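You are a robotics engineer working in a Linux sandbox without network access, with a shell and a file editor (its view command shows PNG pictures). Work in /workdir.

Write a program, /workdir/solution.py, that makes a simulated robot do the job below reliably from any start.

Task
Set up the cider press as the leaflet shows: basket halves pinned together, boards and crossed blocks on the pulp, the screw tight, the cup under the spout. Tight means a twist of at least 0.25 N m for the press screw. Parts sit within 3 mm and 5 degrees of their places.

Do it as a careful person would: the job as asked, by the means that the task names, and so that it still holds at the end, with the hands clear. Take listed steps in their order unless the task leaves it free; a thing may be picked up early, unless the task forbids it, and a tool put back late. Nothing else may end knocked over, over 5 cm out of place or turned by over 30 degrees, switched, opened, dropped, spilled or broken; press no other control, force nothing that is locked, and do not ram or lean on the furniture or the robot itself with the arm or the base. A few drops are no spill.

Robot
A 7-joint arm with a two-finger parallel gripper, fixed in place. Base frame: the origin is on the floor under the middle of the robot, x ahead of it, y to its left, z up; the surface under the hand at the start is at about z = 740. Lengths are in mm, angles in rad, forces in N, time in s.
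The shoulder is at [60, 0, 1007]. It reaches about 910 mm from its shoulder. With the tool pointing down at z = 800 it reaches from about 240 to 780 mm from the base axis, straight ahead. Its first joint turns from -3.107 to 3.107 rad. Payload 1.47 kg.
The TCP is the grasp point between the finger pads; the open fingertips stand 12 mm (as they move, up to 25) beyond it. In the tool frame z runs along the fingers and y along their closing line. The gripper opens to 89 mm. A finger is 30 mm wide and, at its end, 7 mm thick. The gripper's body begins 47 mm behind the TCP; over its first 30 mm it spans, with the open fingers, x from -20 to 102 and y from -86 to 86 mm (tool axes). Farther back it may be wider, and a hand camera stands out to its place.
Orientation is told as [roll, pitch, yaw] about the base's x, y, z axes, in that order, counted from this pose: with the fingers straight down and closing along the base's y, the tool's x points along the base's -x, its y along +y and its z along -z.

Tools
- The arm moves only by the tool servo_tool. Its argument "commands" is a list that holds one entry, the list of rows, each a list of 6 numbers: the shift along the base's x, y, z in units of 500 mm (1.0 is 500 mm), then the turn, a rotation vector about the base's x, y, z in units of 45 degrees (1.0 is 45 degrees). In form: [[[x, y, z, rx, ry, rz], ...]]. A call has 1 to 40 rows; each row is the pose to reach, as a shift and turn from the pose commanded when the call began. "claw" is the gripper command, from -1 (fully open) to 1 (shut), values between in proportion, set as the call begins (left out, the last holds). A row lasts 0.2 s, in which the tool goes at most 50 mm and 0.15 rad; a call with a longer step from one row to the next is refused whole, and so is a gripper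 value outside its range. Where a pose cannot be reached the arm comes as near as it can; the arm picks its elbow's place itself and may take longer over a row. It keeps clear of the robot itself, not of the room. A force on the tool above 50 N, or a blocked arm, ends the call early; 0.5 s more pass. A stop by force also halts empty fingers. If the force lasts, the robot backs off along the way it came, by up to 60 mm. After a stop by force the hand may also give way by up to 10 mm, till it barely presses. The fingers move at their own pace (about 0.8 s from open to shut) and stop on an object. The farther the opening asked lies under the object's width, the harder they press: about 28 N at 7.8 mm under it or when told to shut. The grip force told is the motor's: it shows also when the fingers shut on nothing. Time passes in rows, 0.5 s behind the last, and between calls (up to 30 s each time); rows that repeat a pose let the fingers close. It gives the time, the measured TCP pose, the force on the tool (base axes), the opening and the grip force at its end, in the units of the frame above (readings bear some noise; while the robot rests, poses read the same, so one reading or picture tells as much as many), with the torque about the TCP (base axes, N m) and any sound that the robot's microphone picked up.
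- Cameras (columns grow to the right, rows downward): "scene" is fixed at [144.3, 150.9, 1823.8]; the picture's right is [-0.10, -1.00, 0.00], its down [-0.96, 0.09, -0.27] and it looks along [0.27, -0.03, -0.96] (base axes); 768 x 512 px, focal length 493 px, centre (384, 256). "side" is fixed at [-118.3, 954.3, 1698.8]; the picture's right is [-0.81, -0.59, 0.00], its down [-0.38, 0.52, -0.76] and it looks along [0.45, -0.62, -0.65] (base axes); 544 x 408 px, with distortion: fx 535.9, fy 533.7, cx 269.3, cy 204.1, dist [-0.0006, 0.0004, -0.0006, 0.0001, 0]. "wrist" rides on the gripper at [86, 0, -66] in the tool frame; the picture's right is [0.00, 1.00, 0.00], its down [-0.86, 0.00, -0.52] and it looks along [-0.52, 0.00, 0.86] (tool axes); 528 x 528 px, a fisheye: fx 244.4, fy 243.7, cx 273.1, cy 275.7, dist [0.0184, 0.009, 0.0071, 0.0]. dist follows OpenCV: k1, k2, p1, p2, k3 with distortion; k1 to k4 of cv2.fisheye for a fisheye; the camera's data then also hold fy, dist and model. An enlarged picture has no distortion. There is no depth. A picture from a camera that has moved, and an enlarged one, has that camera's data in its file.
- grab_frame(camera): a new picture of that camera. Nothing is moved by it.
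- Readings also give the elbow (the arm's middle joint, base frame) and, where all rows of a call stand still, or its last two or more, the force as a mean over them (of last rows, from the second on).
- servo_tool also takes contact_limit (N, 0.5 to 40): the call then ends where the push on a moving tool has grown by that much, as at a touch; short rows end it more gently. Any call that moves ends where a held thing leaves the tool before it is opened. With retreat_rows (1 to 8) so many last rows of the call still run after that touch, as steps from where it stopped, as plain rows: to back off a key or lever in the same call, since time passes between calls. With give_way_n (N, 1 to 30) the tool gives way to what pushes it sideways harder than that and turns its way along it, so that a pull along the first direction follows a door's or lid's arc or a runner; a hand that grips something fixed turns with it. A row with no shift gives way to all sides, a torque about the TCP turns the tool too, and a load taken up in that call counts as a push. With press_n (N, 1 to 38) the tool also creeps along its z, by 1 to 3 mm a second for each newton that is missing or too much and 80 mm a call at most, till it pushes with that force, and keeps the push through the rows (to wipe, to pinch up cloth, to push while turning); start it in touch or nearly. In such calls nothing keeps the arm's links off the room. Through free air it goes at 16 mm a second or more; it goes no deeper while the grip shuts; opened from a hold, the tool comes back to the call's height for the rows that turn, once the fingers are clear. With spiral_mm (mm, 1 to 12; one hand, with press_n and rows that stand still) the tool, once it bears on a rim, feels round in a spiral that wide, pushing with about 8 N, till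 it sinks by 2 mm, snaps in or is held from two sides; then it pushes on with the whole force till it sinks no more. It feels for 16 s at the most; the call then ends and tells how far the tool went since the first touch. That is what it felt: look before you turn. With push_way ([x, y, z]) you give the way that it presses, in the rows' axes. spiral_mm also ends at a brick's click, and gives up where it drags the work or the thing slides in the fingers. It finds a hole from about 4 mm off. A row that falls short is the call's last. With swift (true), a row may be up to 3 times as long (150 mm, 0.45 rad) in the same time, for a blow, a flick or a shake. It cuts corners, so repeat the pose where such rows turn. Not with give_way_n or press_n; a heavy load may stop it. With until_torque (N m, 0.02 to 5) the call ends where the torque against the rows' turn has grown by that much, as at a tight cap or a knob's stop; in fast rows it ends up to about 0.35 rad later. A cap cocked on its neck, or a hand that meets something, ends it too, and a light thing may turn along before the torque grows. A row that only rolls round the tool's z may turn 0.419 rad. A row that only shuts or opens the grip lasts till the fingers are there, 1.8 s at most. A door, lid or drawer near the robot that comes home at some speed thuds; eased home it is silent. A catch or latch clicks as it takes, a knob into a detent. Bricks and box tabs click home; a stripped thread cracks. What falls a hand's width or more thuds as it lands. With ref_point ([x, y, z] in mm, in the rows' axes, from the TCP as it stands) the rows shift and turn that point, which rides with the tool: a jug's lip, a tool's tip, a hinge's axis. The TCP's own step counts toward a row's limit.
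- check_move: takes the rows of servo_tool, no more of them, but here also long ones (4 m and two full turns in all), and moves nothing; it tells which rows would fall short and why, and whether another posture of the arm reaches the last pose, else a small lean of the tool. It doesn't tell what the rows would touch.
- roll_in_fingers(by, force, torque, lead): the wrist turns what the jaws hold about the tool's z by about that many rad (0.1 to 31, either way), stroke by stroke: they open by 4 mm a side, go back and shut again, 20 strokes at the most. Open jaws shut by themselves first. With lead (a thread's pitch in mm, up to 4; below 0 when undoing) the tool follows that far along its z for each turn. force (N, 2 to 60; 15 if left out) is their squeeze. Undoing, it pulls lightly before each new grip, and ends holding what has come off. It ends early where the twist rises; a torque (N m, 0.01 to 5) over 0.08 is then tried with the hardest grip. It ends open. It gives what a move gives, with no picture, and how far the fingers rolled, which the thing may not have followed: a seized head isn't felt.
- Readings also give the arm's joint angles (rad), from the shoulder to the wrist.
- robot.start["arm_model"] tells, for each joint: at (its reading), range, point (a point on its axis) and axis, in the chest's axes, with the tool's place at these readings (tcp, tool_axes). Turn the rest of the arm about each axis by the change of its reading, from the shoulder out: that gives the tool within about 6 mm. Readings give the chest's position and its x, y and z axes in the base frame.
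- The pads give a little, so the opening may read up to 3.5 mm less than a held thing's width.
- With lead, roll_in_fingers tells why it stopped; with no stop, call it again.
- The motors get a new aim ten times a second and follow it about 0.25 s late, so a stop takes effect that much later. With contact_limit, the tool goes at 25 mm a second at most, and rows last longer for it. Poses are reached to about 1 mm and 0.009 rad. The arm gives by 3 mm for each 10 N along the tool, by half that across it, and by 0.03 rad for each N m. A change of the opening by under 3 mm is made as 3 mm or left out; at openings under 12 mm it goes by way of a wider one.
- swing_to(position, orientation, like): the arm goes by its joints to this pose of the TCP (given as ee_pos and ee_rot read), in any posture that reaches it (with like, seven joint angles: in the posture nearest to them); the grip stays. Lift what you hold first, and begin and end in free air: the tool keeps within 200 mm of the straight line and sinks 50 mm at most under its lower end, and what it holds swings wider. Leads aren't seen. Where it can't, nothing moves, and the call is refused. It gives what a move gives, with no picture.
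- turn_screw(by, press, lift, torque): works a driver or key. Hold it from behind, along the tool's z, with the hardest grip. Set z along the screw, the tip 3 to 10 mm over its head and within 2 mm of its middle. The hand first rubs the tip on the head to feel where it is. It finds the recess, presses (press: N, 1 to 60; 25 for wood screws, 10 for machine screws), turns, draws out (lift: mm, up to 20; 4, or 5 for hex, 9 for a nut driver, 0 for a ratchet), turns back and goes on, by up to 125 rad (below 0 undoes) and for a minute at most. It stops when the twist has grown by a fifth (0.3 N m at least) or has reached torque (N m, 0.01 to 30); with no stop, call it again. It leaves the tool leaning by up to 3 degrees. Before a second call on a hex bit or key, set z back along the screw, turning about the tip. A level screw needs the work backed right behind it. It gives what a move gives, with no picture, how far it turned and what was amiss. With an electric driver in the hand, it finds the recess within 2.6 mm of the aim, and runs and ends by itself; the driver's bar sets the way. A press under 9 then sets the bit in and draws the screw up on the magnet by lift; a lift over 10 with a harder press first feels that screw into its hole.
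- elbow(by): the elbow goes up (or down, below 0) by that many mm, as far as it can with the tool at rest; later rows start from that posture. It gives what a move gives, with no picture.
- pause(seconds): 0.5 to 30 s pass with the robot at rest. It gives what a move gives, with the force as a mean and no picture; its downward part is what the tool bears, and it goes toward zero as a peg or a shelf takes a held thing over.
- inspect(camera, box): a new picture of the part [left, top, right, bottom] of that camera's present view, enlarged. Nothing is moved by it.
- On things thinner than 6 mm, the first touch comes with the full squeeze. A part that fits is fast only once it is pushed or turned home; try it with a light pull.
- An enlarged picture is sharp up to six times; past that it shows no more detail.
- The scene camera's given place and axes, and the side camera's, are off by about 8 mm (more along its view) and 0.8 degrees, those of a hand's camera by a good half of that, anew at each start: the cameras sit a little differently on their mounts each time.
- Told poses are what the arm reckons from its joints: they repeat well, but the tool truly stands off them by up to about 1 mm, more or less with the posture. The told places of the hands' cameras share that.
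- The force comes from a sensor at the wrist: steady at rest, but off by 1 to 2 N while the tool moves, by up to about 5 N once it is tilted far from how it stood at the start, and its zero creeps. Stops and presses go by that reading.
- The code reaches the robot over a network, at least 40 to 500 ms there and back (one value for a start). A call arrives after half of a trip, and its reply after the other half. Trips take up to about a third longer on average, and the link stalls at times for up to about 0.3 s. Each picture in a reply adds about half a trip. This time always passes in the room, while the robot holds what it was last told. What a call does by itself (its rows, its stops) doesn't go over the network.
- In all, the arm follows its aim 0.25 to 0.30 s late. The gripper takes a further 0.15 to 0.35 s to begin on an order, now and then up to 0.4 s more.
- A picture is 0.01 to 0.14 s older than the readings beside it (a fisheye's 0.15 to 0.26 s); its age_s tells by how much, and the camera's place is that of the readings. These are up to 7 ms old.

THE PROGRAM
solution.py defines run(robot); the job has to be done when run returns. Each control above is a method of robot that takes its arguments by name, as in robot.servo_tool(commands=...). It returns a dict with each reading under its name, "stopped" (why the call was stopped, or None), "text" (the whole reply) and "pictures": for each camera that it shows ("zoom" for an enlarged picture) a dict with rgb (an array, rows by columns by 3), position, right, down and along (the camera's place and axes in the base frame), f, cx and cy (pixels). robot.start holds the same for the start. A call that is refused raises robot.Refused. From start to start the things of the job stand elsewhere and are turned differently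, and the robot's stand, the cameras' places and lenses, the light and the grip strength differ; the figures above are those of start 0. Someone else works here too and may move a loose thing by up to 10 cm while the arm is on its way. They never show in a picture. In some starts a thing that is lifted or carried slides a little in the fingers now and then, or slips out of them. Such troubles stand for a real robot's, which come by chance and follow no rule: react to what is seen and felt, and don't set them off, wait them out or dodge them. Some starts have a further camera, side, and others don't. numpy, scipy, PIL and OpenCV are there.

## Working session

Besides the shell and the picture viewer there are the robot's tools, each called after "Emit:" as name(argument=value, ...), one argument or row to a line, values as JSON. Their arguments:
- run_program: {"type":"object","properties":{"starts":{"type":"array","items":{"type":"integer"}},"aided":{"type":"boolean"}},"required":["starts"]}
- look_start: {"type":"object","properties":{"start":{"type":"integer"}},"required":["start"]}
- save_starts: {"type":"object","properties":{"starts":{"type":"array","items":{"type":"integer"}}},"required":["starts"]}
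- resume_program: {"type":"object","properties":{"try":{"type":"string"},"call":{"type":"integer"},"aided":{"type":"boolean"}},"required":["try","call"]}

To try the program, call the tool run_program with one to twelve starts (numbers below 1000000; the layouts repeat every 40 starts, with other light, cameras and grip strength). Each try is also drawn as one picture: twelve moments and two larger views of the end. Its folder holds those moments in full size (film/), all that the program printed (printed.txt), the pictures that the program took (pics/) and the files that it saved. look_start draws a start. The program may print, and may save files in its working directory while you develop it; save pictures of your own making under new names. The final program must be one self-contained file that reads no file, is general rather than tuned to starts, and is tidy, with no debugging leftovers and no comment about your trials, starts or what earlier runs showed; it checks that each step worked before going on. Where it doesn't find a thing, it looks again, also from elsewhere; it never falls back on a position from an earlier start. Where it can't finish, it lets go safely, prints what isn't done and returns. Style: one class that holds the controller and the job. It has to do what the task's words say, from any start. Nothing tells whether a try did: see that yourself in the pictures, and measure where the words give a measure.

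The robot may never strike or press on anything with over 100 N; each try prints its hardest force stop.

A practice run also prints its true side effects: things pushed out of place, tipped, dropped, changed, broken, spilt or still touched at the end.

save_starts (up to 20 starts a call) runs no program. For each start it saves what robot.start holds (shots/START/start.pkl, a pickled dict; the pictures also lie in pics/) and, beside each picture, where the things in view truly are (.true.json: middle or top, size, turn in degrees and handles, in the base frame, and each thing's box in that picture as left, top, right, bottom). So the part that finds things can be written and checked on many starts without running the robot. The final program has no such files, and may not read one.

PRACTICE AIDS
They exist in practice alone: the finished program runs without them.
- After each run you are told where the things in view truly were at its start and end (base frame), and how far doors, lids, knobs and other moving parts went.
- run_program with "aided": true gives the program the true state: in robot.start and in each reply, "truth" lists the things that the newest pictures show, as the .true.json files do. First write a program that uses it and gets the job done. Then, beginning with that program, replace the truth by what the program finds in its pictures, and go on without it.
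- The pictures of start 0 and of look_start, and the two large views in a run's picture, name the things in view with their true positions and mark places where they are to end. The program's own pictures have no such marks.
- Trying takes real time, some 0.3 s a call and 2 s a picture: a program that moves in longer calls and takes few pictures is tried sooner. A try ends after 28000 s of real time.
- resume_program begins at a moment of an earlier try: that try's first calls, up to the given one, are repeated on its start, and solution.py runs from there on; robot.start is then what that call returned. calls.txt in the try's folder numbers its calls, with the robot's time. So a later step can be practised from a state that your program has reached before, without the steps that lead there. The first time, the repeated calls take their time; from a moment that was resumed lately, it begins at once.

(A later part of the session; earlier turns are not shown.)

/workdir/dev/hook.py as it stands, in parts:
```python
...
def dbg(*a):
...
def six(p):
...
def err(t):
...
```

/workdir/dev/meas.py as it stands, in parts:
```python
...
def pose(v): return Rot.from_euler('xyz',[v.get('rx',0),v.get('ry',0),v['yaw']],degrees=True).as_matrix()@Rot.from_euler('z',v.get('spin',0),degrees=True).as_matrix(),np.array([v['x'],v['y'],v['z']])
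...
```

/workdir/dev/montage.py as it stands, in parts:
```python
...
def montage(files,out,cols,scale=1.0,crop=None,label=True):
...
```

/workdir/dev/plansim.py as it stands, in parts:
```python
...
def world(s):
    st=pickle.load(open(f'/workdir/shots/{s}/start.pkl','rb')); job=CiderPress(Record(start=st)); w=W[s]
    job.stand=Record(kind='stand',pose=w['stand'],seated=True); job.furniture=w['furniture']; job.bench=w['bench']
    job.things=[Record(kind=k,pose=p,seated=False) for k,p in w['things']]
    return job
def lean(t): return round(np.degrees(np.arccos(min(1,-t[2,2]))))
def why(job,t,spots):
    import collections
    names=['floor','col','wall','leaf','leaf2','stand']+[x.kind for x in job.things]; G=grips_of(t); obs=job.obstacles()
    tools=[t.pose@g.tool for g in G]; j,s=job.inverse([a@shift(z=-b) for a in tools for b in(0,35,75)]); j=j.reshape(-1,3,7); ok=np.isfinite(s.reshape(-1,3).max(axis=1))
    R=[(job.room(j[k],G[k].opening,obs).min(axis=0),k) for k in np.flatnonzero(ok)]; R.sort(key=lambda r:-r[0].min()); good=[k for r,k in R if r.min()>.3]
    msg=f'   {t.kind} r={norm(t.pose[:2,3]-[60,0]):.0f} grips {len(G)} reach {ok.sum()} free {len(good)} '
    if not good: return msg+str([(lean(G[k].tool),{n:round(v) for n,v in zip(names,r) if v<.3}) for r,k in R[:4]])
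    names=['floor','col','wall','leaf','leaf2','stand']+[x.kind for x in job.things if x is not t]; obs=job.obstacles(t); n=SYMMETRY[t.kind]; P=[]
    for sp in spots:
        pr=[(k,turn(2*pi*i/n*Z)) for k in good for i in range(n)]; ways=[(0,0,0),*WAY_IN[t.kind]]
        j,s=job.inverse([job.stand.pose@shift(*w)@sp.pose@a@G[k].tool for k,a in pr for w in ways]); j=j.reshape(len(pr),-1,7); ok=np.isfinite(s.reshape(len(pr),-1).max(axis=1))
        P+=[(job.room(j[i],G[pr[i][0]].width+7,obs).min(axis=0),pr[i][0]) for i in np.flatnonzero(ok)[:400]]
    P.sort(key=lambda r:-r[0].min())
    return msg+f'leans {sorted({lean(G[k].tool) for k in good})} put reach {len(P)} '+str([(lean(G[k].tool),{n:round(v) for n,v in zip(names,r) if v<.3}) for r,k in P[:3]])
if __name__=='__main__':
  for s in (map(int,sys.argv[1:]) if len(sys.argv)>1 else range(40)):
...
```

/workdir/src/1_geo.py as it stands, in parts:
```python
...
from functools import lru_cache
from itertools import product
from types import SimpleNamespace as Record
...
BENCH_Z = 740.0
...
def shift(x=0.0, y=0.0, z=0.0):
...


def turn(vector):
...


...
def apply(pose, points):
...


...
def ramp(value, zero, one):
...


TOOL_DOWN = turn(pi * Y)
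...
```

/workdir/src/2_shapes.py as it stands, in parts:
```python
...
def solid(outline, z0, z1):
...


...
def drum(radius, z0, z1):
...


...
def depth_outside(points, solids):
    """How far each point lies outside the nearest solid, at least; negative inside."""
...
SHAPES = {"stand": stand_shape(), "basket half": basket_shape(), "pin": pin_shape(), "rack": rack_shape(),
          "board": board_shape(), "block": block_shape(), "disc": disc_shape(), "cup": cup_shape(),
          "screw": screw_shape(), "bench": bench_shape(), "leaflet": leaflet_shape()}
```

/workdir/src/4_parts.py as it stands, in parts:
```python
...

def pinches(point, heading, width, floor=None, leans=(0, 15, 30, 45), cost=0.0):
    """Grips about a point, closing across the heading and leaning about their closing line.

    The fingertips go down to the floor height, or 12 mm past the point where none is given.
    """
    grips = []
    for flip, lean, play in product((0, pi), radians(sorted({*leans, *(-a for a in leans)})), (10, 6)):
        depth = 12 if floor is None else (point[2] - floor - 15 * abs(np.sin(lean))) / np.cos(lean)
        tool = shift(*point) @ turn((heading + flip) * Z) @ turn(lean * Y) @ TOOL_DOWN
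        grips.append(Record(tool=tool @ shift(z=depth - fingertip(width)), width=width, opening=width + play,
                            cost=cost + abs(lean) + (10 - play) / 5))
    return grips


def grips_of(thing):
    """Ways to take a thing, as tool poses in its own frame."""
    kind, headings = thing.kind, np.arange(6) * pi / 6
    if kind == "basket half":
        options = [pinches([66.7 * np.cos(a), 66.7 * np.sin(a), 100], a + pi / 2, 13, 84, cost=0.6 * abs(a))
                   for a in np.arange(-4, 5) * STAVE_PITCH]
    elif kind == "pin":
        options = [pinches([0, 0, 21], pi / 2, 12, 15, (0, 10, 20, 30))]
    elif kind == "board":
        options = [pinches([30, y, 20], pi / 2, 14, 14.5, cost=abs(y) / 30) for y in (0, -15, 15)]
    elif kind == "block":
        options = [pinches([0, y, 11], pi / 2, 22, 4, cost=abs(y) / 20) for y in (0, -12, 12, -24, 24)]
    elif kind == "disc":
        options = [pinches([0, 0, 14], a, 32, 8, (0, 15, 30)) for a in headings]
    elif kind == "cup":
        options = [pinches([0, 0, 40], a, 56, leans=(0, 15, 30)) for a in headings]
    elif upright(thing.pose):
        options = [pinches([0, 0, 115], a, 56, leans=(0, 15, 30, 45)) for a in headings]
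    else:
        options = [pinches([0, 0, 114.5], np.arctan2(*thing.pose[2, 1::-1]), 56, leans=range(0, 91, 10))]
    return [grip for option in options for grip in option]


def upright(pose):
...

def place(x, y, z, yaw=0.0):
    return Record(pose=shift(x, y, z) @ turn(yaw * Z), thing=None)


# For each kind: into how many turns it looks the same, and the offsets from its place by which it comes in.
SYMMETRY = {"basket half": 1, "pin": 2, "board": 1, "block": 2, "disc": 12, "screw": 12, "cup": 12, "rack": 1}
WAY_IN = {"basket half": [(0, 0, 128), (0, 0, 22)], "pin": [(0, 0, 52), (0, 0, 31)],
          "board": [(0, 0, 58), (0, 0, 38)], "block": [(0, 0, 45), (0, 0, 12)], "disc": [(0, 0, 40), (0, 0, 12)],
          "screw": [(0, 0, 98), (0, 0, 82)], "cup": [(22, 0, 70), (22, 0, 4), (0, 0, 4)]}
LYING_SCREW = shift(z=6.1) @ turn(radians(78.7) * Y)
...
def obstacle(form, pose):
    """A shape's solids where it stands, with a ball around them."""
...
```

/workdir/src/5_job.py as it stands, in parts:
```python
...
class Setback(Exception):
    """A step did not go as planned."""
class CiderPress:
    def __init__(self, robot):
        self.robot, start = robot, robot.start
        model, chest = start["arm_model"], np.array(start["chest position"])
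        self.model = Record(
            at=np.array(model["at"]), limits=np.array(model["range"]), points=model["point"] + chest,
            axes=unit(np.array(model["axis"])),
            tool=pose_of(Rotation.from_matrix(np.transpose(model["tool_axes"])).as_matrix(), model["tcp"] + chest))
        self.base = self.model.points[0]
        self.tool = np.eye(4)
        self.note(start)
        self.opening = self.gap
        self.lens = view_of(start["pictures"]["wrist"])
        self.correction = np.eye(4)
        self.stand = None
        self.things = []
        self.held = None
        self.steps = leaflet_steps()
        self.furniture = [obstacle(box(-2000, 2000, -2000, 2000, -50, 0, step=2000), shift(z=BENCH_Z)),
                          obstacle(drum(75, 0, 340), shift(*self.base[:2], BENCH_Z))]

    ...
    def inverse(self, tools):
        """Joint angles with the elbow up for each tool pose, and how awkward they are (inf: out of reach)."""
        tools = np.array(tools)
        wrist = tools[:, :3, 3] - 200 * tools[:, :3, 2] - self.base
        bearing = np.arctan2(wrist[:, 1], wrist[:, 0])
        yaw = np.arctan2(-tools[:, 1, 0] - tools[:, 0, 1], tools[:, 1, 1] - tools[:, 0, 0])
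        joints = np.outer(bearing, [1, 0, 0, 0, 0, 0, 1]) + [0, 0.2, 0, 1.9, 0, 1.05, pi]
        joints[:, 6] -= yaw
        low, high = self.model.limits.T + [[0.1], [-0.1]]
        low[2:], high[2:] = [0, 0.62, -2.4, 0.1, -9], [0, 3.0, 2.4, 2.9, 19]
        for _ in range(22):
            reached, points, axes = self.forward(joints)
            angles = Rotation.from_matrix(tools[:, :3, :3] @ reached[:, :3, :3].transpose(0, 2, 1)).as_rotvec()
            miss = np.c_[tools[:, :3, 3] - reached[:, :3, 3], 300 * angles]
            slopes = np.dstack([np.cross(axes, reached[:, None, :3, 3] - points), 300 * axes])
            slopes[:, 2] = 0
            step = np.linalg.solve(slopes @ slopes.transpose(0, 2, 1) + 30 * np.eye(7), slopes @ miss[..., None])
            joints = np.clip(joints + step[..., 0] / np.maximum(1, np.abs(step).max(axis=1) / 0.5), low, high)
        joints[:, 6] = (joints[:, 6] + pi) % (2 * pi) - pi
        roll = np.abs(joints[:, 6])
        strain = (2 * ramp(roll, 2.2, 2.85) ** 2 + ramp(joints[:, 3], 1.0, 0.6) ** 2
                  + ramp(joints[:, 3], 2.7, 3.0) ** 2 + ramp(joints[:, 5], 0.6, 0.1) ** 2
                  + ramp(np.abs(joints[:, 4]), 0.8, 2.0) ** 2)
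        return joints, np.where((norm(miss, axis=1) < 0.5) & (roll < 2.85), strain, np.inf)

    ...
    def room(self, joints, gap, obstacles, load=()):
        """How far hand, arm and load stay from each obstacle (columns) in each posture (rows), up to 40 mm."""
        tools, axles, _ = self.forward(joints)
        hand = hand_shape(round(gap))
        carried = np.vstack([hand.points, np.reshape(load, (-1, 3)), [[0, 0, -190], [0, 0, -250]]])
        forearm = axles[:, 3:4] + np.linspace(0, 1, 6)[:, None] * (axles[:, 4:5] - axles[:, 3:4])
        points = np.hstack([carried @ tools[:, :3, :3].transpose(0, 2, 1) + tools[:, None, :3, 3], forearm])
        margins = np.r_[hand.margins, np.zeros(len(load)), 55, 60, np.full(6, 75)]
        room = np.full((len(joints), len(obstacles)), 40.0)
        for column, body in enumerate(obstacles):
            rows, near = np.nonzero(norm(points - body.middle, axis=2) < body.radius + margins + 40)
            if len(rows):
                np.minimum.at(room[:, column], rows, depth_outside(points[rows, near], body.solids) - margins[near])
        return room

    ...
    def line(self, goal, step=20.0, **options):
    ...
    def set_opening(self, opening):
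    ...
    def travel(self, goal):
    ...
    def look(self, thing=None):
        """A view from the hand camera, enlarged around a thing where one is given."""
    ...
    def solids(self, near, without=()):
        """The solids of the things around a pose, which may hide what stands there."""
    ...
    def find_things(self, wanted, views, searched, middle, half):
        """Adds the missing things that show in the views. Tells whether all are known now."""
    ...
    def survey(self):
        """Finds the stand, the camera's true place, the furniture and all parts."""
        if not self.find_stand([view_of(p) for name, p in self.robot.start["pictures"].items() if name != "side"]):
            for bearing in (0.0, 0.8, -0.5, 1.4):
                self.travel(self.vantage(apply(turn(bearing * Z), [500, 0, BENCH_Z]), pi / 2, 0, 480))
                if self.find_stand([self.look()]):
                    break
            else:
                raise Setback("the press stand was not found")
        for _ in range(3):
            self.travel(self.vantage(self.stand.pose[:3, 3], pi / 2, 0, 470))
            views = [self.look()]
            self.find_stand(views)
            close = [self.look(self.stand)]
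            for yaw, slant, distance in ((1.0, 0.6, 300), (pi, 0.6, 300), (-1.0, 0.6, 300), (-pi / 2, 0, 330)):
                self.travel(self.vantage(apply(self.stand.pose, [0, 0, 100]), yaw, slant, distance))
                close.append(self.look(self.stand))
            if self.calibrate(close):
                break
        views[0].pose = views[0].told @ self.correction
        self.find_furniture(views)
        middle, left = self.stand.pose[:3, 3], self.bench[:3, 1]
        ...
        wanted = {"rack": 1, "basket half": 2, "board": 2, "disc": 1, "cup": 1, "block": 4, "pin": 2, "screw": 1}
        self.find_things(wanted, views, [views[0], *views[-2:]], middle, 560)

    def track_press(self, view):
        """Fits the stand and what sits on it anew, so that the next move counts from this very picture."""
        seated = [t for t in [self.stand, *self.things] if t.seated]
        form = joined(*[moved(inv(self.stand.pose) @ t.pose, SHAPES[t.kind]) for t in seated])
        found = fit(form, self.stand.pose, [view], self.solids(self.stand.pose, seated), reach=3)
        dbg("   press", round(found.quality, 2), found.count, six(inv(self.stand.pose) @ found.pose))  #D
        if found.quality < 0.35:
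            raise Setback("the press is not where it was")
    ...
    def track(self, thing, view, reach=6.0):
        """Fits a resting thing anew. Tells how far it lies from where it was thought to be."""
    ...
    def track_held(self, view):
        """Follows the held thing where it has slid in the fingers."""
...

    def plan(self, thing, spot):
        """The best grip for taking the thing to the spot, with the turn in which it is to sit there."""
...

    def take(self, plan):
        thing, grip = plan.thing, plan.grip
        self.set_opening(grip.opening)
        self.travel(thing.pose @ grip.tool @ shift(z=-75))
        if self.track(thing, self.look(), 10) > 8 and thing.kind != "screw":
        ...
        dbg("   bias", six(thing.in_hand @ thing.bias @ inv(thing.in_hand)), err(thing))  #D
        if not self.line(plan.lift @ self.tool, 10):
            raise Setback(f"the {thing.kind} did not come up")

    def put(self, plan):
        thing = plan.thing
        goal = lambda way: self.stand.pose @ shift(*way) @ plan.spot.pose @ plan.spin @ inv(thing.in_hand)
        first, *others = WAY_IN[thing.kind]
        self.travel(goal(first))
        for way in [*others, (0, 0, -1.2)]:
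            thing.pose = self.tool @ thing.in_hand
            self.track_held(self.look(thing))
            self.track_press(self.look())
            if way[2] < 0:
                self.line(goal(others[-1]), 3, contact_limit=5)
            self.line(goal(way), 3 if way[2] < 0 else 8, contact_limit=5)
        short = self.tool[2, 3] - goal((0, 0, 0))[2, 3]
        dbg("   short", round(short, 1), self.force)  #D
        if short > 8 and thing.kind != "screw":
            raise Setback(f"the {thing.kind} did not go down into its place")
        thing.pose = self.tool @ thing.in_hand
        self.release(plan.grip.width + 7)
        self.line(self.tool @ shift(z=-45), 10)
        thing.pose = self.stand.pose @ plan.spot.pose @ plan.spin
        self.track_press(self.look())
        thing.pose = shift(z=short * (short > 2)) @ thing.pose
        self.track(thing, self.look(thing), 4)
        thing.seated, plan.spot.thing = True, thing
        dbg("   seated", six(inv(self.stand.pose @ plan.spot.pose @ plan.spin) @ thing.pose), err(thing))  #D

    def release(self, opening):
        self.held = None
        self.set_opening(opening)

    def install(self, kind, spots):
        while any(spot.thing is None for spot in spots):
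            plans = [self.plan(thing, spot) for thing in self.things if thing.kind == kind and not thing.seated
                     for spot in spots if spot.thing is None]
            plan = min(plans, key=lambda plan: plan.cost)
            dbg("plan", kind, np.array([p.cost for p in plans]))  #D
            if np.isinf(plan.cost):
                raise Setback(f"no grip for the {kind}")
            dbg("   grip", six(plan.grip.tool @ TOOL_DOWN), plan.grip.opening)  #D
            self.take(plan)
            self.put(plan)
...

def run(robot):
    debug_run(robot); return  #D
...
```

```bash
cd /workdir && python3 - <<'E'
s=open('src/4_parts.py').read()
s=s.replace("def pinches(point, heading, width, floor=None, leans=(0, 15, 30, 45), cost=0.0):","def pinches(point, heading, width, floor=None, leans=(0, 15, 30, 45), cost=0.0, plays=(10, 6)):")
s=s.replace("radians(sorted({*leans, *(-a for a in leans)})), (10, 6)):","radians(sorted({*leans, *(-a for a in leans)})), plays):")
s=s.replace("cost=cost + abs(lean) + (10 - play) / 5))","cost=cost + abs(lean) + abs(10 - play) / 5))")
s=s.replace("""a + pi / 2, 13, 84, cost=0.6 * abs(a))
""","""a + pi / 2, 13, 84, (0, 15, 30, 40, 50),
                           0.6 * abs(a), (11, 16))""".replace("(11, 16))","(11, 16)) ")).replace("(11, 16))                    for a in","(11, 16)) for a in")
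s=s.replace("options = [pinches([0, 0, 21], pi / 2, 12, 15, (0, 10, 20, 30))]","options = [pinches([0, 0, 21], pi / 2, 12, 15.5, (0, 10, 20, 30, 40))]")
s=s.replace("""        options = [pinches([0, 0, 40], a, 56, leans=(0, 15, 30)) for a in headings]
""","""        options = [pinches([0, 0, 40], a, 56, leans=(0, 15, 30), plays=[10]) for a in headings]
""")
s=s.replace("options = [pinches([0, 0, 14], a, 32, 8, (0, 15, 30)) for a in headings]","options = [pinches([0, 0, 14], a, 32, 8.5, (0, 15, 30), plays=[10]) for a in headings]")
s=s.replace("options = [pinches([0, 0, 115], a, 56, leans=(0, 15, 30, 45)) for a in headings]","options = [pinches([0, 0, 115], a, 56, plays=[12]) for a in headings]")
s=s.replace("""        options = [pinches([0, 0, 114.5], np.arctan2(*thing.pose[2, 1::-1]), 56, leans=range(0, 91, 10))]
""","""        level = np.arctan2(*thing.pose[2, 1::-1])
        options = [pinches([0, 0, 114.5], level, 56, leans=range(0, 91, 10), plays=(12, 7)),
                   pinches([0, 0, 72], level, 11, leans=range(70, 121, 10), plays=[14])]
""")
s=s.replace('''def place(x, y, z, yaw=0.0):
    return Record(pose=shift(x, y, z) @ turn(yaw * Z), thing=None)
''','''def place(x, y, z, yaw=0.0):
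    return Record(pose=shift(x, y, z) @ turn(yaw * Z), thing=None)


def spins(count):
    return [turn(2 * pi * k / count * Z) for k in range(count)]
''')
open('src/4_parts.py','w').write(s)

s=open('src/5_job.py').read()
s=s.replace("obstacle(drum(75, 0, 340),","obstacle(drum(55, 0, 310),")
s=s.replace("[0, 3.0, 2.4, 2.9, 19]","[0, 3.1, 2.4, 2.9, 19]").replace("ramp(joints[:, 3], 2.7, 3.0)","ramp(joints[:, 3], 2.8, 3.1)")
s=s.replace('''        for column, body in enumerate(obstacles):
            rows, near = np.nonzero(norm(points - body.middle, axis=2) < body.radius + margins + 40)
            if len(rows):
                np.minimum.at(room[:, column], rows, depth_outside(points[rows, near], body.solids) - margins[near])
''','''        points = points.astype(np.float32)
        squares = (points ** 2).sum(axis=2)
        for column, body in enumerate(obstacles):
            distances = squares - points @ np.float32(2 * body.middle) + np.float32(body.middle @ body.middle)
            rows, near = np.nonzero(distances < np.float32(body.radius + margins + 40) ** 2)
            for first in range(0, len(rows), 20000):
                r, n = rows[first:first + 20000], near[first:first + 20000]
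                np.minimum.at(room[:, column], r, depth_outside(points[r, n], body.solids) - margins[n])
''')
a=s.index("    def plan(self, thing, spot):"); b=s.index("    def take(self, plan):")
s=s[:a]+'''    def grip_costs(self, grips, paths, gaps, obstacles, limit):
        """What each grip costs on its path of tool poses: inf out of reach or without room.

        Room is checked in the order of the cost so far, and only up to the limit's number of good grips.
        """
        joints, strain = self.inverse(np.reshape(paths, (-1, 4, 4)))
        joints, strain = joints.reshape(len(paths), -1, 7), strain.reshape(len(paths), -1).max(axis=1) + grips
        costs = np.full(len(paths), np.inf)
        for k in np.argsort(strain)[:np.isfinite(strain).sum()]:
            room = self.room(joints[k], gaps[k], obstacles).min(axis=0)
            if room.min() > 0.3:
                costs[k] = strain[k] + np.sum(2 * ramp(room, 3.5, 0) + 0.3 * ramp(room, 25, 5))
                if np.isfinite(costs).sum() >= limit:
                    break
        return costs

    def take_costs(self, thing, grips, obstacles, limit=60):
        lift = shift(z=lift_of(thing))
        paths = [[tool, tool @ shift(z=-35), tool @ shift(z=-70), lift @ tool]
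                 for tool in (thing.pose @ grip.tool for grip in grips)]
        return self.grip_costs([g.cost for g in grips], paths, [g.opening for g in grips], obstacles, limit)

    def best_put(self, thing, grips, costs, targets, ways):
        """Of the grips at these costs and the target poses, the best pair for setting the thing down."""
        pairs = list(product(np.flatnonzero(np.isfinite(costs)), targets))
        if not pairs:
            return Record(cost=np.inf)
        paths = [[shift(*way) @ target @ grips[k].tool for way in [0 * Z, 45 * Z, *ways]] for k, target in pairs]
        totals = self.grip_costs([costs[k] for k, _ in pairs], paths, [grips[k].opening - 3 for k, _ in pairs],
                                 self.obstacles(thing), 25)
        k, target = pairs[np.argmin(totals)]
        return Record(cost=totals.min(), thing=thing, grip=grips[k], target=target, ways=ways, spot=None)

    def plans(self, thing, spots, obstacles=None):
        """For each spot on the press, the best way to bring the thing there in one grip."""
        grips = grips_of(thing)
        costs = self.take_costs(thing, grips, obstacles or self.obstacles())
        ways = WAY_IN[thing.kind] @ self.stand.pose[:3, :3].T
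        plans = []
        for spot in spots:
            targets = [self.stand.pose @ spot.pose @ spin for spin in spins(SYMMETRY[thing.kind])]
            plans.append(self.best_put(thing, grips, costs, targets, ways))
            plans[-1].spot = spot
        return plans

    def built_up(self, kind):
        """The obstacles that the press will be when a thing of that kind has its turn."""
        last = max(k for k, step in enumerate(self.steps) if step[0] == kind)
        return [obstacle(SHAPES[name], self.stand.pose @ spot.pose) for name, spots in self.steps[:last] for spot in spots]

    def stopover(self, thing, spots):
        """A plan that sets the thing down on a free part of the bench, from where one grip gets it to a spot."""
        grips, others = grips_of(thing), self.obstacles(thing)
        costs = self.take_costs(thing, grips, self.obstacles())
        rest = np.eye(4)
        if thing.kind == "screw":
            rest = LYING_SCREW @ turn((pi - np.arctan2(*thing.pose[2, 1::-1])) * Z)
        points = apply(rest, SHAPES[thing.kind].edges[:, :3])
        middle = (points.min(axis=0) + points.max(axis=0)) / 2 * [1, 1, 0]
        later = others + self.built_up(thing.kind)
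        grid = np.array([[x, y, BENCH_Z + 10] for x in range(-300, 800, 20) for y in range(-600, 900, 20)])
        grid = grid[depth_outside(grid, [self.work_area]) < -20]
        space = depth_outside(grid, [s for body in later[1:] for s in body.solids]) - norm((points - middle)[:, :2], axis=1).max()
        merit = np.minimum(space, 60) - 0.2 * np.abs(norm((grid - self.base)[:, :2], axis=1) - 450)
        merit += 0.3 * np.minimum(norm(grid - self.stand.pose[:3, 3], axis=1), 300)
        merit[space < 6] = -np.inf
        for _ in range(4):
            if np.isinf(merit.max()) or np.isinf(costs.min()):
                break
            centre = grid[np.argmax(merit)]
            merit[norm(grid - centre, axis=1) < 70] = -np.inf
            options = []
            for spin in spins(8 if SYMMETRY[thing.kind] < 3 or thing.kind == "screw" else 1):
                there = Record(kind=thing.kind, pose=shift(*centre[:2], BENCH_Z) @ spin @ shift(*-middle) @ rest)
                turns = spins(1 if thing.kind == "screw" else SYMMETRY[thing.kind])
                plan = self.best_put(thing, grips, costs, [there.pose @ t for t in turns], [40 * Z, 12 * Z])
                if np.isfinite(plan.cost):
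                    plan.cost += min(p.cost for p in self.plans(there, spots, later + [obstacle(SHAPES[thing.kind], there.pose)]))
                    options.append(plan)
            best = min(options, key=lambda plan: plan.cost, default=Record(cost=np.inf))
            if np.isfinite(best.cost):
                return best
        return Record(cost=np.inf)

    def choose(self, kind, spots):
        """The next move toward filling the spots: of the best assignment, the harder half first."""
        loose = [thing for thing in self.things if thing.kind == kind and not thing.seated]
        table = [self.plans(thing, spots) for thing in loose]
        options = [[table[row][column] for column, row in enumerate(rows)]
                   for rows in permutations(range(len(loose)), len(spots))] or table
        best = min(options, key=lambda plans: sum(min(plan.cost, 20) for plan in plans), default=[])
        dbg("plan", kind, np.array([[p.cost for p in row] for row in table]).tolist().__repr__()[:0], np.array([[p.cost for p in row] for row in table]).ravel())  #D
        direct = [plan for plan in best if np.isfinite(plan.cost)]
        if direct:
            return max(direct, key=lambda plan: plan.cost)
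        for thing in loose:
            plan = self.stopover(thing, spots)
            if np.isfinite(plan.cost):
                return plan
        raise Setback(f"no grip was found for the {kind}")

    def walled_in(self, thing):
        """Whether the press, once built up, will leave no good grip on the thing."""
        obstacles = self.furniture + [obstacle(SHAPES[t.kind], t.pose) for t in (self.stand, thing)]
        return self.take_costs(thing, grips_of(thing), obstacles + self.built_up(thing.kind), 10).min() > 6

'''+s[b:]
s=s.replace("self.travel(thing.pose @ grip.tool @ shift(z=-75))","self.travel(thing.pose @ grip.tool @ shift(z=-70))")
s=s.replace("self.line(plan.lift @ self.tool, 10)","self.line(shift(z=lift_of(thing)) @ self.tool, 10)")
a=s.index("    def put(self, plan):"); b=s.index("def run(robot):")
s=s[:a]+'''    def put(self, plan):
        thing, on_stand = plan.thing, inv(self.stand.pose) @ plan.target
        target = lambda: self.stand.pose @ on_stand if plan.spot else plan.target
        goal = lambda way: shift(*way) @ target() @ inv(thing.in_hand)
        first, *others = plan.ways
        self.travel(goal(first))
        for way in [*others, -1.0 * Z]:
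            thing.pose = self.tool @ thing.in_hand
            self.track_held(self.look(thing))
            if plan.spot:
                self.track_press(self.look())
            if way[2] < 0:
                self.line(goal(others[-1]), 3, contact_limit=5)
            self.line(goal(way), 3 if way[2] < 0 else 8, contact_limit=5)
        short = self.tool[2, 3] - goal(0 * Z)[2, 3]
        dbg("   short", round(short, 1), self.force)  #D
        if short > 8 and thing.kind != "screw":
            raise Setback(f"the {thing.kind} did not go down into its place")
        self.release(plan.grip.opening - 3)
        self.line(shift(z=45) @ self.tool, 10)
        if plan.spot:
            self.track_press(self.look())
        thing.pose = shift(z=short * (short > 2)) @ target()
        self.track(thing, self.look(thing), 4)
        if plan.spot:
            thing.seated, plan.spot.thing = True, thing
        dbg("   seated", six(inv(target()) @ thing.pose), err(thing))  #D

    def release(self, opening):
        self.held = None
        self.set_opening(opening)

    def carry_out(self, plan):
        dbg("   grip", plan.thing.kind, six(plan.grip.tool @ TOOL_DOWN), plan.grip.opening, plan.cost, "to", six(plan.spot.pose if plan.spot else plan.target))  #D
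        self.take(plan)
        self.put(plan)

    def install(self, kind, spots):
        while free := [spot for spot in spots if spot.thing is None]:
            self.carry_out(self.choose(kind, free))

    def run(self):
        self.survey()
        for kind, spots in dict(self.steps[2:]).items():
            for thing in [t for t in self.things if t.kind == kind and self.walled_in(t)]:
                plan = self.stopover(thing, spots)
                if np.isfinite(plan.cost):
                    self.carry_out(plan)
        for kind, spots in self.steps:
            self.install(kind, spots)


'''+s[b:]
s=s.replace('''        self.find_things(wanted, views, [views[0], *views[-2:]], middle, 560)
''','''        self.find_things(wanted, views, [views[0], *views[-2:]], middle, 560)
        self.mark_work_area()

    def mark_work_area(self):
        """The part of the bench that the press's things span."""
        points = np.vstack([apply(t.pose, SHAPES[t.kind].edges[::5, :3]) for t in [self.stand, *self.things]
                            if t.kind != "screw"])
        self.work_area = solid(points[:, :2], 0, 2000).solids[0]
''')
open('src/5_job.py','w').write(s)
s=open('src/4_parts.py').read()
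s=s.replace('''def place(x, y, z''','''def lift_of(thing):
    return 60 if upright(thing.pose) and thing.kind in ("pin", "screw") else 35


def place(x, y, z''')
open('src/4_parts.py','w').write(s)
s=open('src/1_geo.py').read()
s=s.replace("import product","import permutations, product")
open('src/1_geo.py','w').write(s)

s=open('dev/plansim.py').read()
s=s[:s.index("if __name__")]+'''def apply_plan(job,p,out):
    out.append((f'{p.thing.kind[:3]}{p.cost:.1f}/' if p.cost>3.2 or p.thing.kind=='screw' else '')+str(lean(p.grip.tool))+('' if p.spot else 'STAGE'))
    p.thing.pose=p.target
    if p.spot: p.thing.seated=True; p.spot.thing=p.thing
if __name__=='__main__':
  for s in (map(int,sys.argv[1:]) if len(sys.argv)>1 else range(40)):
    job=world(s); job.mark_work_area(); out=[]; notes=[]; t0=time.time()
    for kind, spots in dict(job.steps[2:]).items():
        for t in [t for t in job.things if t.kind==kind and job.walled_in(t)]:
            p=job.stopover(t,spots); out.append('early-'+kind)
            if np.isfinite(p.cost): apply_plan(job,p,out)
            else: out.append('FAIL')
    for kind,spots in job.steps:
        for it in range(5):
            loose=[t for t in job.things if t.kind==kind and not t.seated]; free=[p for p in spots if p.thing is None]
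            if not free or not loose: break
            try: apply_plan(job,job.choose(kind,free),out)
            except Setback:
                out.append(kind[:3].upper()+':XXX'); notes.append(why(job,loose[0],free)); loose[0].pose=job.stand.pose@free[0].pose; loose[0].seated=True; free[0].thing=loose[0]
    print(s,' '.join(out),f't{time.time()-t0:.0f}',*['\\n'+n for n in notes],flush=True)
'''
open('dev/plansim.py','w').write(s)
E
sed -n 22,28p src/4_parts.py
export OMP_NUM_THREADS=1 OPENBLAS_NUM_THREADS=1; (python3 dev/plansim.py $(seq 0 19) > /tmp/p1 &  python3 dev/plansim.py $(seq 20 39) > /tmp/p2; wait); cat /tmp/p1 /tmp/p2
```

```text
        options = [pinches([66.7 * np.cos(a), 66.7 * np.sin(a), 100], a + pi / 2, 13, 84, (0, 15, 30, 40, 50),
                           0.6 * abs(a), (11, 16)) for a in np.arange(-4, 5) * STAVE_PITCH]
    elif kind == "pin":
        options = [pinches([0, 0, 21], pi / 2, 12, 15.5, (0, 10, 20, 30, 40))]
    elif kind == "board":
        options = [pinches([30, y, 20], pi / 2, 14, 14.5, cost=abs(y) / 30) for y in (0, -15, 15)]
    elif kind == "block":
0 0 0 10 10 0 0 0 0 30 0 0 scr3.5/90 CUP:XXX t44 
   cup r=448 grips 60 reach 54 free 41 leans [0, 15, 30] put reach 377 [(0, {'col': -2, 'basket half': -3}), (0, {'col': -2, 'basket half': -3}), (0, {'col': -2, 'basket half': -3})]
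1 15 15 40 0 0 0 0 0 15 0 0 scr0.6/0 30 t15
2 0 0 10 0 0 0 0 0 0 0 0 scr2.2/50 CUP:XXX t36 
   cup r=264 grips 60 reach 43 free 12 leans [15, 30] put reach 128 [(15, {'col': -1}), (15, {'col': -1}), (15, {'col': -1})]
3 15 15 40 0 0 0 0 0 15 0 0 scr0.9/15 15 t15
4 early-block FAIL 15 0 40 20 0 0 0 0 15 BLO:XXX 0 scr0.7/0 CUP:XXX t35 
   block r=226 grips 140 reach 98 free 8 leans [30] put reach 16 [(30, {}), (30, {}), (30, {})] 
   cup r=508 grips 60 reach 53 free 47 leans [0, 15, 30] put reach 400 [(0, {'basket half': -3}), (0, {'basket half': -3}), (0, {'basket half': -3})]
5 0 0 40 10 0 0 0 0 0 30 0 scr0.6/0 CUP:XXX t44 
   cup r=445 grips 60 reach 53 free 52 leans [0, 15, 30] put reach 400 [(15, {'col': -2}), (15, {'col': -2}), (15, {'col': -2})]
6 0 0 0 0 0 0 0 0 0 0 0 scr5.6/20 15 t15
7 bas3.8/40 bas3.3/40 0 0 0 0 0 0 0 0 0 scr3.6/90 30 t14
8 15 30 0 0 0 0 0 0 0 0 0 scr1.6/40 30 t13
9 bas3.6/40 15 40 0 15 0 0 0 0 0 0 scr0.9/15 30 t12
10 15 15 10 0 0 0 0 0 15 0 0 scr4.8/80STAGE scr1.6/40 30 t17
11 0 0 20 20 0 0 0 0 15 15 0 scr7.1/90STAGE scr1.8/50 CUP:XXX t52 
   cup r=416 grips 60 reach 53 free 45 leans [0, 15, 30] put reach 400 [(15, {'col': -2, 'stand': -4}), (15, {'col': -2, 'stand': -4}), (15, {'col': -2, 'stand': -4})]
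12 30 30 40 0 0 boa4.8/15STAGE 15 15 0 30 0 15 scr0.9/15 30 t15
13 15 15 0 0 0 0 0 0 0 0 0 scr5.0/90STAGE scr2.0/60 30 t17
14 15 15 0 0 0 0 0 0 0 0 0 scr2.7/70 15 t13
15 early-board FAIL 15 0 0 0 0 BOA:XXX 0 0 15 15 0 scr2.6/60 30 t15 
   board r=774 grips 84 reach 0 free 0 []
16 early-block 0STAGE 30 0 0 0 15 0 0 0 0 0 0 scr2.2/70 15 t21
17 15 30 0 0 0 0 0 0 blo3.4/15 0 0 scr4.0/40 30 t13
18 early-block 15STAGE 15 0 0 10 15 0 0 0 0 0 0 scr5.1/80STAGE scr1.8/50 30 t21
19 15 0 40 0 0 0 0 0 0 0 0 scr0.9/15 30 t14
20 30 bas4.4/40STAGE 15 10 0 15 0 0 0 15 0 0 scr2.1/50 30 t18
21 0 0 20 10 0 0 0 0 30 15 0 scr2.1/70 CUP:XXX t42 
   cup r=459 grips 60 reach 51 free 22 leans [0, 15, 30] put reach 226 [(0, {'basket half': -3}), (0, {'basket half': -3}), (0, {'basket half': -3})]
22 0 0 0 10 0 0 0 0 30 30 0 scr2.6/70 CUP:XXX t44 
   cup r=417 grips 60 reach 53 free 44 leans [0, 15, 30] put reach 400 [(15, {'col': -4, 'stand': -4}), (15, {'col': -4, 'stand': -4}), (15, {'col': -4, 'stand': -4})]
23 bas3.4/40 15 10 0 30 0 0 0 30 0 15 scr5.8/90STAGE scr1.8/50 30 t16
24 15 0 0 0 0 0 0 0 blo3.8/45 0 0 scr5.0/80STAGE scr1.6/40 CUP:XXX t36 
   cup r=514 grips 60 reach 51 free 22 leans [0, 15, 30] put reach 214 [(0, {'col': -2, 'stand': 0, 'basket half': -5}), (0, {'col': -2, 'stand': 0, 'basket half': -5}), (0, {'col': -2, 'stand': 0, 'basket half': -5})]
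25 30 15 40 10 0 0 0 0 15 15 0 scr0.8/0 30 t14
26 early-screw FAIL 0 0 20 10 0 0 0 0 0 15 0 SCR:XXX CUP:XXX t45 
   screw r=465 grips 100 reach 42 free 0 [(70, {'col': -4}), (70, {'col': -4}), (80, {'wall': -13}), (80, {'wall': -13})] 
   cup r=498 grips 60 reach 53 free 45 leans [0, 15, 30] put reach 400 [(0, {'basket half': -3}), (0, {'basket half': -3}), (0, {'basket half': -3})]
27 30 30 10 10 0 BOA:XXX 15 15 blo3.6/30 BLO:XXX 15 scr4.9/90STAGE scr1.7/40 30 t26 
   board r=725 grips 84 reach 48 free 24 leans [0, 15] put reach 0 [] 
   block r=629 grips 140 reach 24 free 24 leans [0, 15] put reach 0 []
28 early-board boa6.2/30STAGE 15 15 40 0 15 0 0 0 15 0 0 scr0.9/15 15 t18
29 15 15 10 0 15 0 0 0 15 0 0 scr2.6/80 15 t13
30 15 15 0 0 15 0 0 0 0 0 0 scr3.9/90 30 t15
31 0 0 40 30 0 0 0 0 15 0 0 scr0.9/15 CUP:XXX t38 
   cup r=488 grips 60 reach 54 free 43 leans [0, 15, 30] put reach 400 [(0, {'basket half': -3}), (0, {'basket half': -3}), (0, {'basket half': -3})]
32 15 0 40 10 0 0 0 0 blo4.8/15 0 15 scr0.6/0 CUP:XXX t29 
   cup r=305 grips 60 reach 51 free 5 leans [15, 30] put reach 45 [(30, {'stand': -3}), (30, {'stand': -3}), (30, {'stand': -7, 'basket half': -12, 'block': -9})]
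33 0 0 40 10 0 0 0 0 blo4.0/45 15 0 scr0.6/0 CUP:XXX t43 
   cup r=501 grips 60 reach 53 free 43 leans [0, 15, 30] put reach 400 [(30, {'stand': -3}), (30, {'stand': -3}), (30, {'stand': -3})]
34 30 15 0 0 15 15 0 0 0 0 0 scr1.9/40 15 t13
35 0 0 40 20 0 0 0 0 0 0 0 scr0.6/0 CUP:XXX t33 
   cup r=472 grips 60 reach 53 free 23 leans [0, 15, 30] put reach 214 [(15, {'col': -5, 'stand': -4}), (15, {'col': -5, 'stand': -4}), (15, {'col': -5, 'stand': -4})]
36 early-block FAIL 15 15 10 10 0 0 0 0 15 BLO:XXX 0 scr2.6/70 CUP:XXX t41 
   block r=268 grips 140 reach 40 free 0 [(15, {'stand': -1}), (15, {'stand': -1}), (15, {'stand': -10}), (15, {'stand': -10})] 
   cup r=573 grips 60 reach 49 free 31 leans [0, 15, 30] put reach 327 [(30, {'stand': -3}), (30, {'stand': -3}), (30, {'stand': -3})]
37 15 0 0 20 0 0 0 0 0 0 0 scr7.3/80STAGE scr1.8/50 15 t16
38 0 0 20 20 0 0 0 0 15 0 0 scr3.5/40 CUP:XXX t33 
   cup r=505 grips 60 reach 53 free 28 leans [0, 15, 30] put reach 282 [(30, {'stand': -3}), (30, {'stand': -3}), (30, {'stand': -3})]
39 early-screw FAIL 0 0 20 20 0 0 0 0 30 0 0 SCR:XXX CUP:XXX t44 
   screw r=294 grips 100 reach 8 free 0 [(110, {'stand': -13, 'basket half': -12}), (100, {'col': -12, 'stand': -13}), (120, {'stand': -23, 'basket half': -23, 'board': -11, 'block': -15, 'disc': -17}), (90, {'col': -42, 'stand': -4})] 
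   cup r=425 grips 60 reach 52 free 41 leans [0, 15, 30] put reach 400 [(0, {'col': -2, 'basket half': -3}), (0, {'col': -2, 'basket half': -3}), (0, {'col': -2, 'basket half': -3})]
```

```bash
cd /workdir && python3 - <<'E'
s=open('src/4_parts.py').read()
s=s.replace("""        options = [pinches([0, 0, 40], a, 56, leans=(0, 15, 30), plays=[10]) for a in headings]
""","""        options = [pinches([0, 0, 40], a, 56, leans=(0, 15, 30), plays=[10]) for a in headings]
        options += [pinches([24 * np.cos(a), 24 * np.sin(a), 44], a + pi / 2, 8, 32, (0, 20), 1.0, [11])
                    for a in np.arange(12) * pi / 6]
""")
s=s.replace("""cost=abs(y) / 30) for y in (0, -15, 15)]
""","""cost=abs(y) / 30) for y in (0, -15, 15)]
        options.append(pinches([30, 0, 21], 0, 80, 14.5, cost=2.0, plays=[9]))
""")
s=s.replace("""for y in (0, -12, 12, -24, 24)]
""","""for y in (0, -12, 12, -24, 24)]
        options.append(pinches([0, 0, 12], 0, 84, 4, cost=2.5, plays=[5]))
""")
open('src/4_parts.py','w').write(s)
s=open('dev/plansim.py').read()
s=s.replace("job.furniture=w['furniture']","job.furniture=job.furniture+w['furniture'][2:]")
s=s.replace("[a@shift(z=-b) for a in tools for b in(0,35,75)]","[shift(z=lift_of(t))@a if b==35 else a@shift(z=-b) for a in tools for b in(0,35,70)]")
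open('dev/plansim.py','w').write(s)
E
export OMP_NUM_THREADS=1 OPENBLAS_NUM_THREADS=1; (python3 dev/plansim.py 0 2 4 11 15 22 > /tmp/p1 &  python3 dev/plansim.py 26 27 32 36 39 > /tmp/p2; wait); cat /tmp/p1 /tmp/p2; python3 - <<'E'
import sys; sys.path.insert(0,'/workdir/dev'); from montage import montage
montage([f'/workdir/shots/{s}/pics/000_scene.png' for s in (4,36,39,26)],'/tmp/m1.png',2,1.3,crop=(180,100,700,450))
E
```

```text
0 0 0 10 10 0 0 0 0 30 0 0 scr3.5/90 CUP:XXX t40 
   cup r=448 grips 132 reach 118 free 41 leans [0, 15, 30] put reach 377 [(0, {'basket half': -3}), (0, {'basket half': -3}), (0, {'basket half': -3})]
2 0 0 0 0 0 0 0 0 0 0 0 scr2.2/50 30 t14
4 15 0 40 10 0 0 0 0 30 0 0 scr0.6/0 30 t13
11 0 0 10 0 0 0 0 0 15 15 0 scr7.1/90STAGE scr1.8/50 15 t21
15 early-board boa8.2/15STAGE 15 0 0 0 0 boa4.7/15STAGE 0 0 0 15 0 0 scr2.6/60 30 t20
22 0 0 0 0 0 0 15 0 30 0 0 scr2.6/70 15 t15
26 0 0 10 10 0 0 0 0 0 0 0 scr5.2/70 30 t14
27 30 30 10 10 0 BOA:XXX 15 15 blo5.7/15 blo3.7/30 15 scr4.9/90STAGE scr1.7/40 30 t20 
   board r=725 grips 98 reach 56 free 31 leans [0, 15, 30, 45] put reach 0 []
32 15 0 40 0 0 0 0 0 0 0 15 scr0.6/0 CUP:XXX t34 
   cup r=305 grips 132 reach 110 free 21 leans [0, 15, 30] put reach 210 [(30, {'stand': -3}), (30, {'stand': -3}), (30, {'stand': -3})]
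36 15 15 0 0 0 0 0 0 blo3.3/0 0 0 scr2.6/40 30 t13
39 early-screw FAIL 0 0 10 0 0 0 0 0 15 0 0 SCR:XXX 15 t14 
   screw r=294 grips 100 reach 8 free 0 [(110, {'stand': -13, 'basket half': -12}), (100, {'stand': -13}), (90, {'col': -18, 'stand': -4}), (120, {'stand': -21, 'basket half': -13, 'board': -13, 'block': -15, 'disc': -14})]
```

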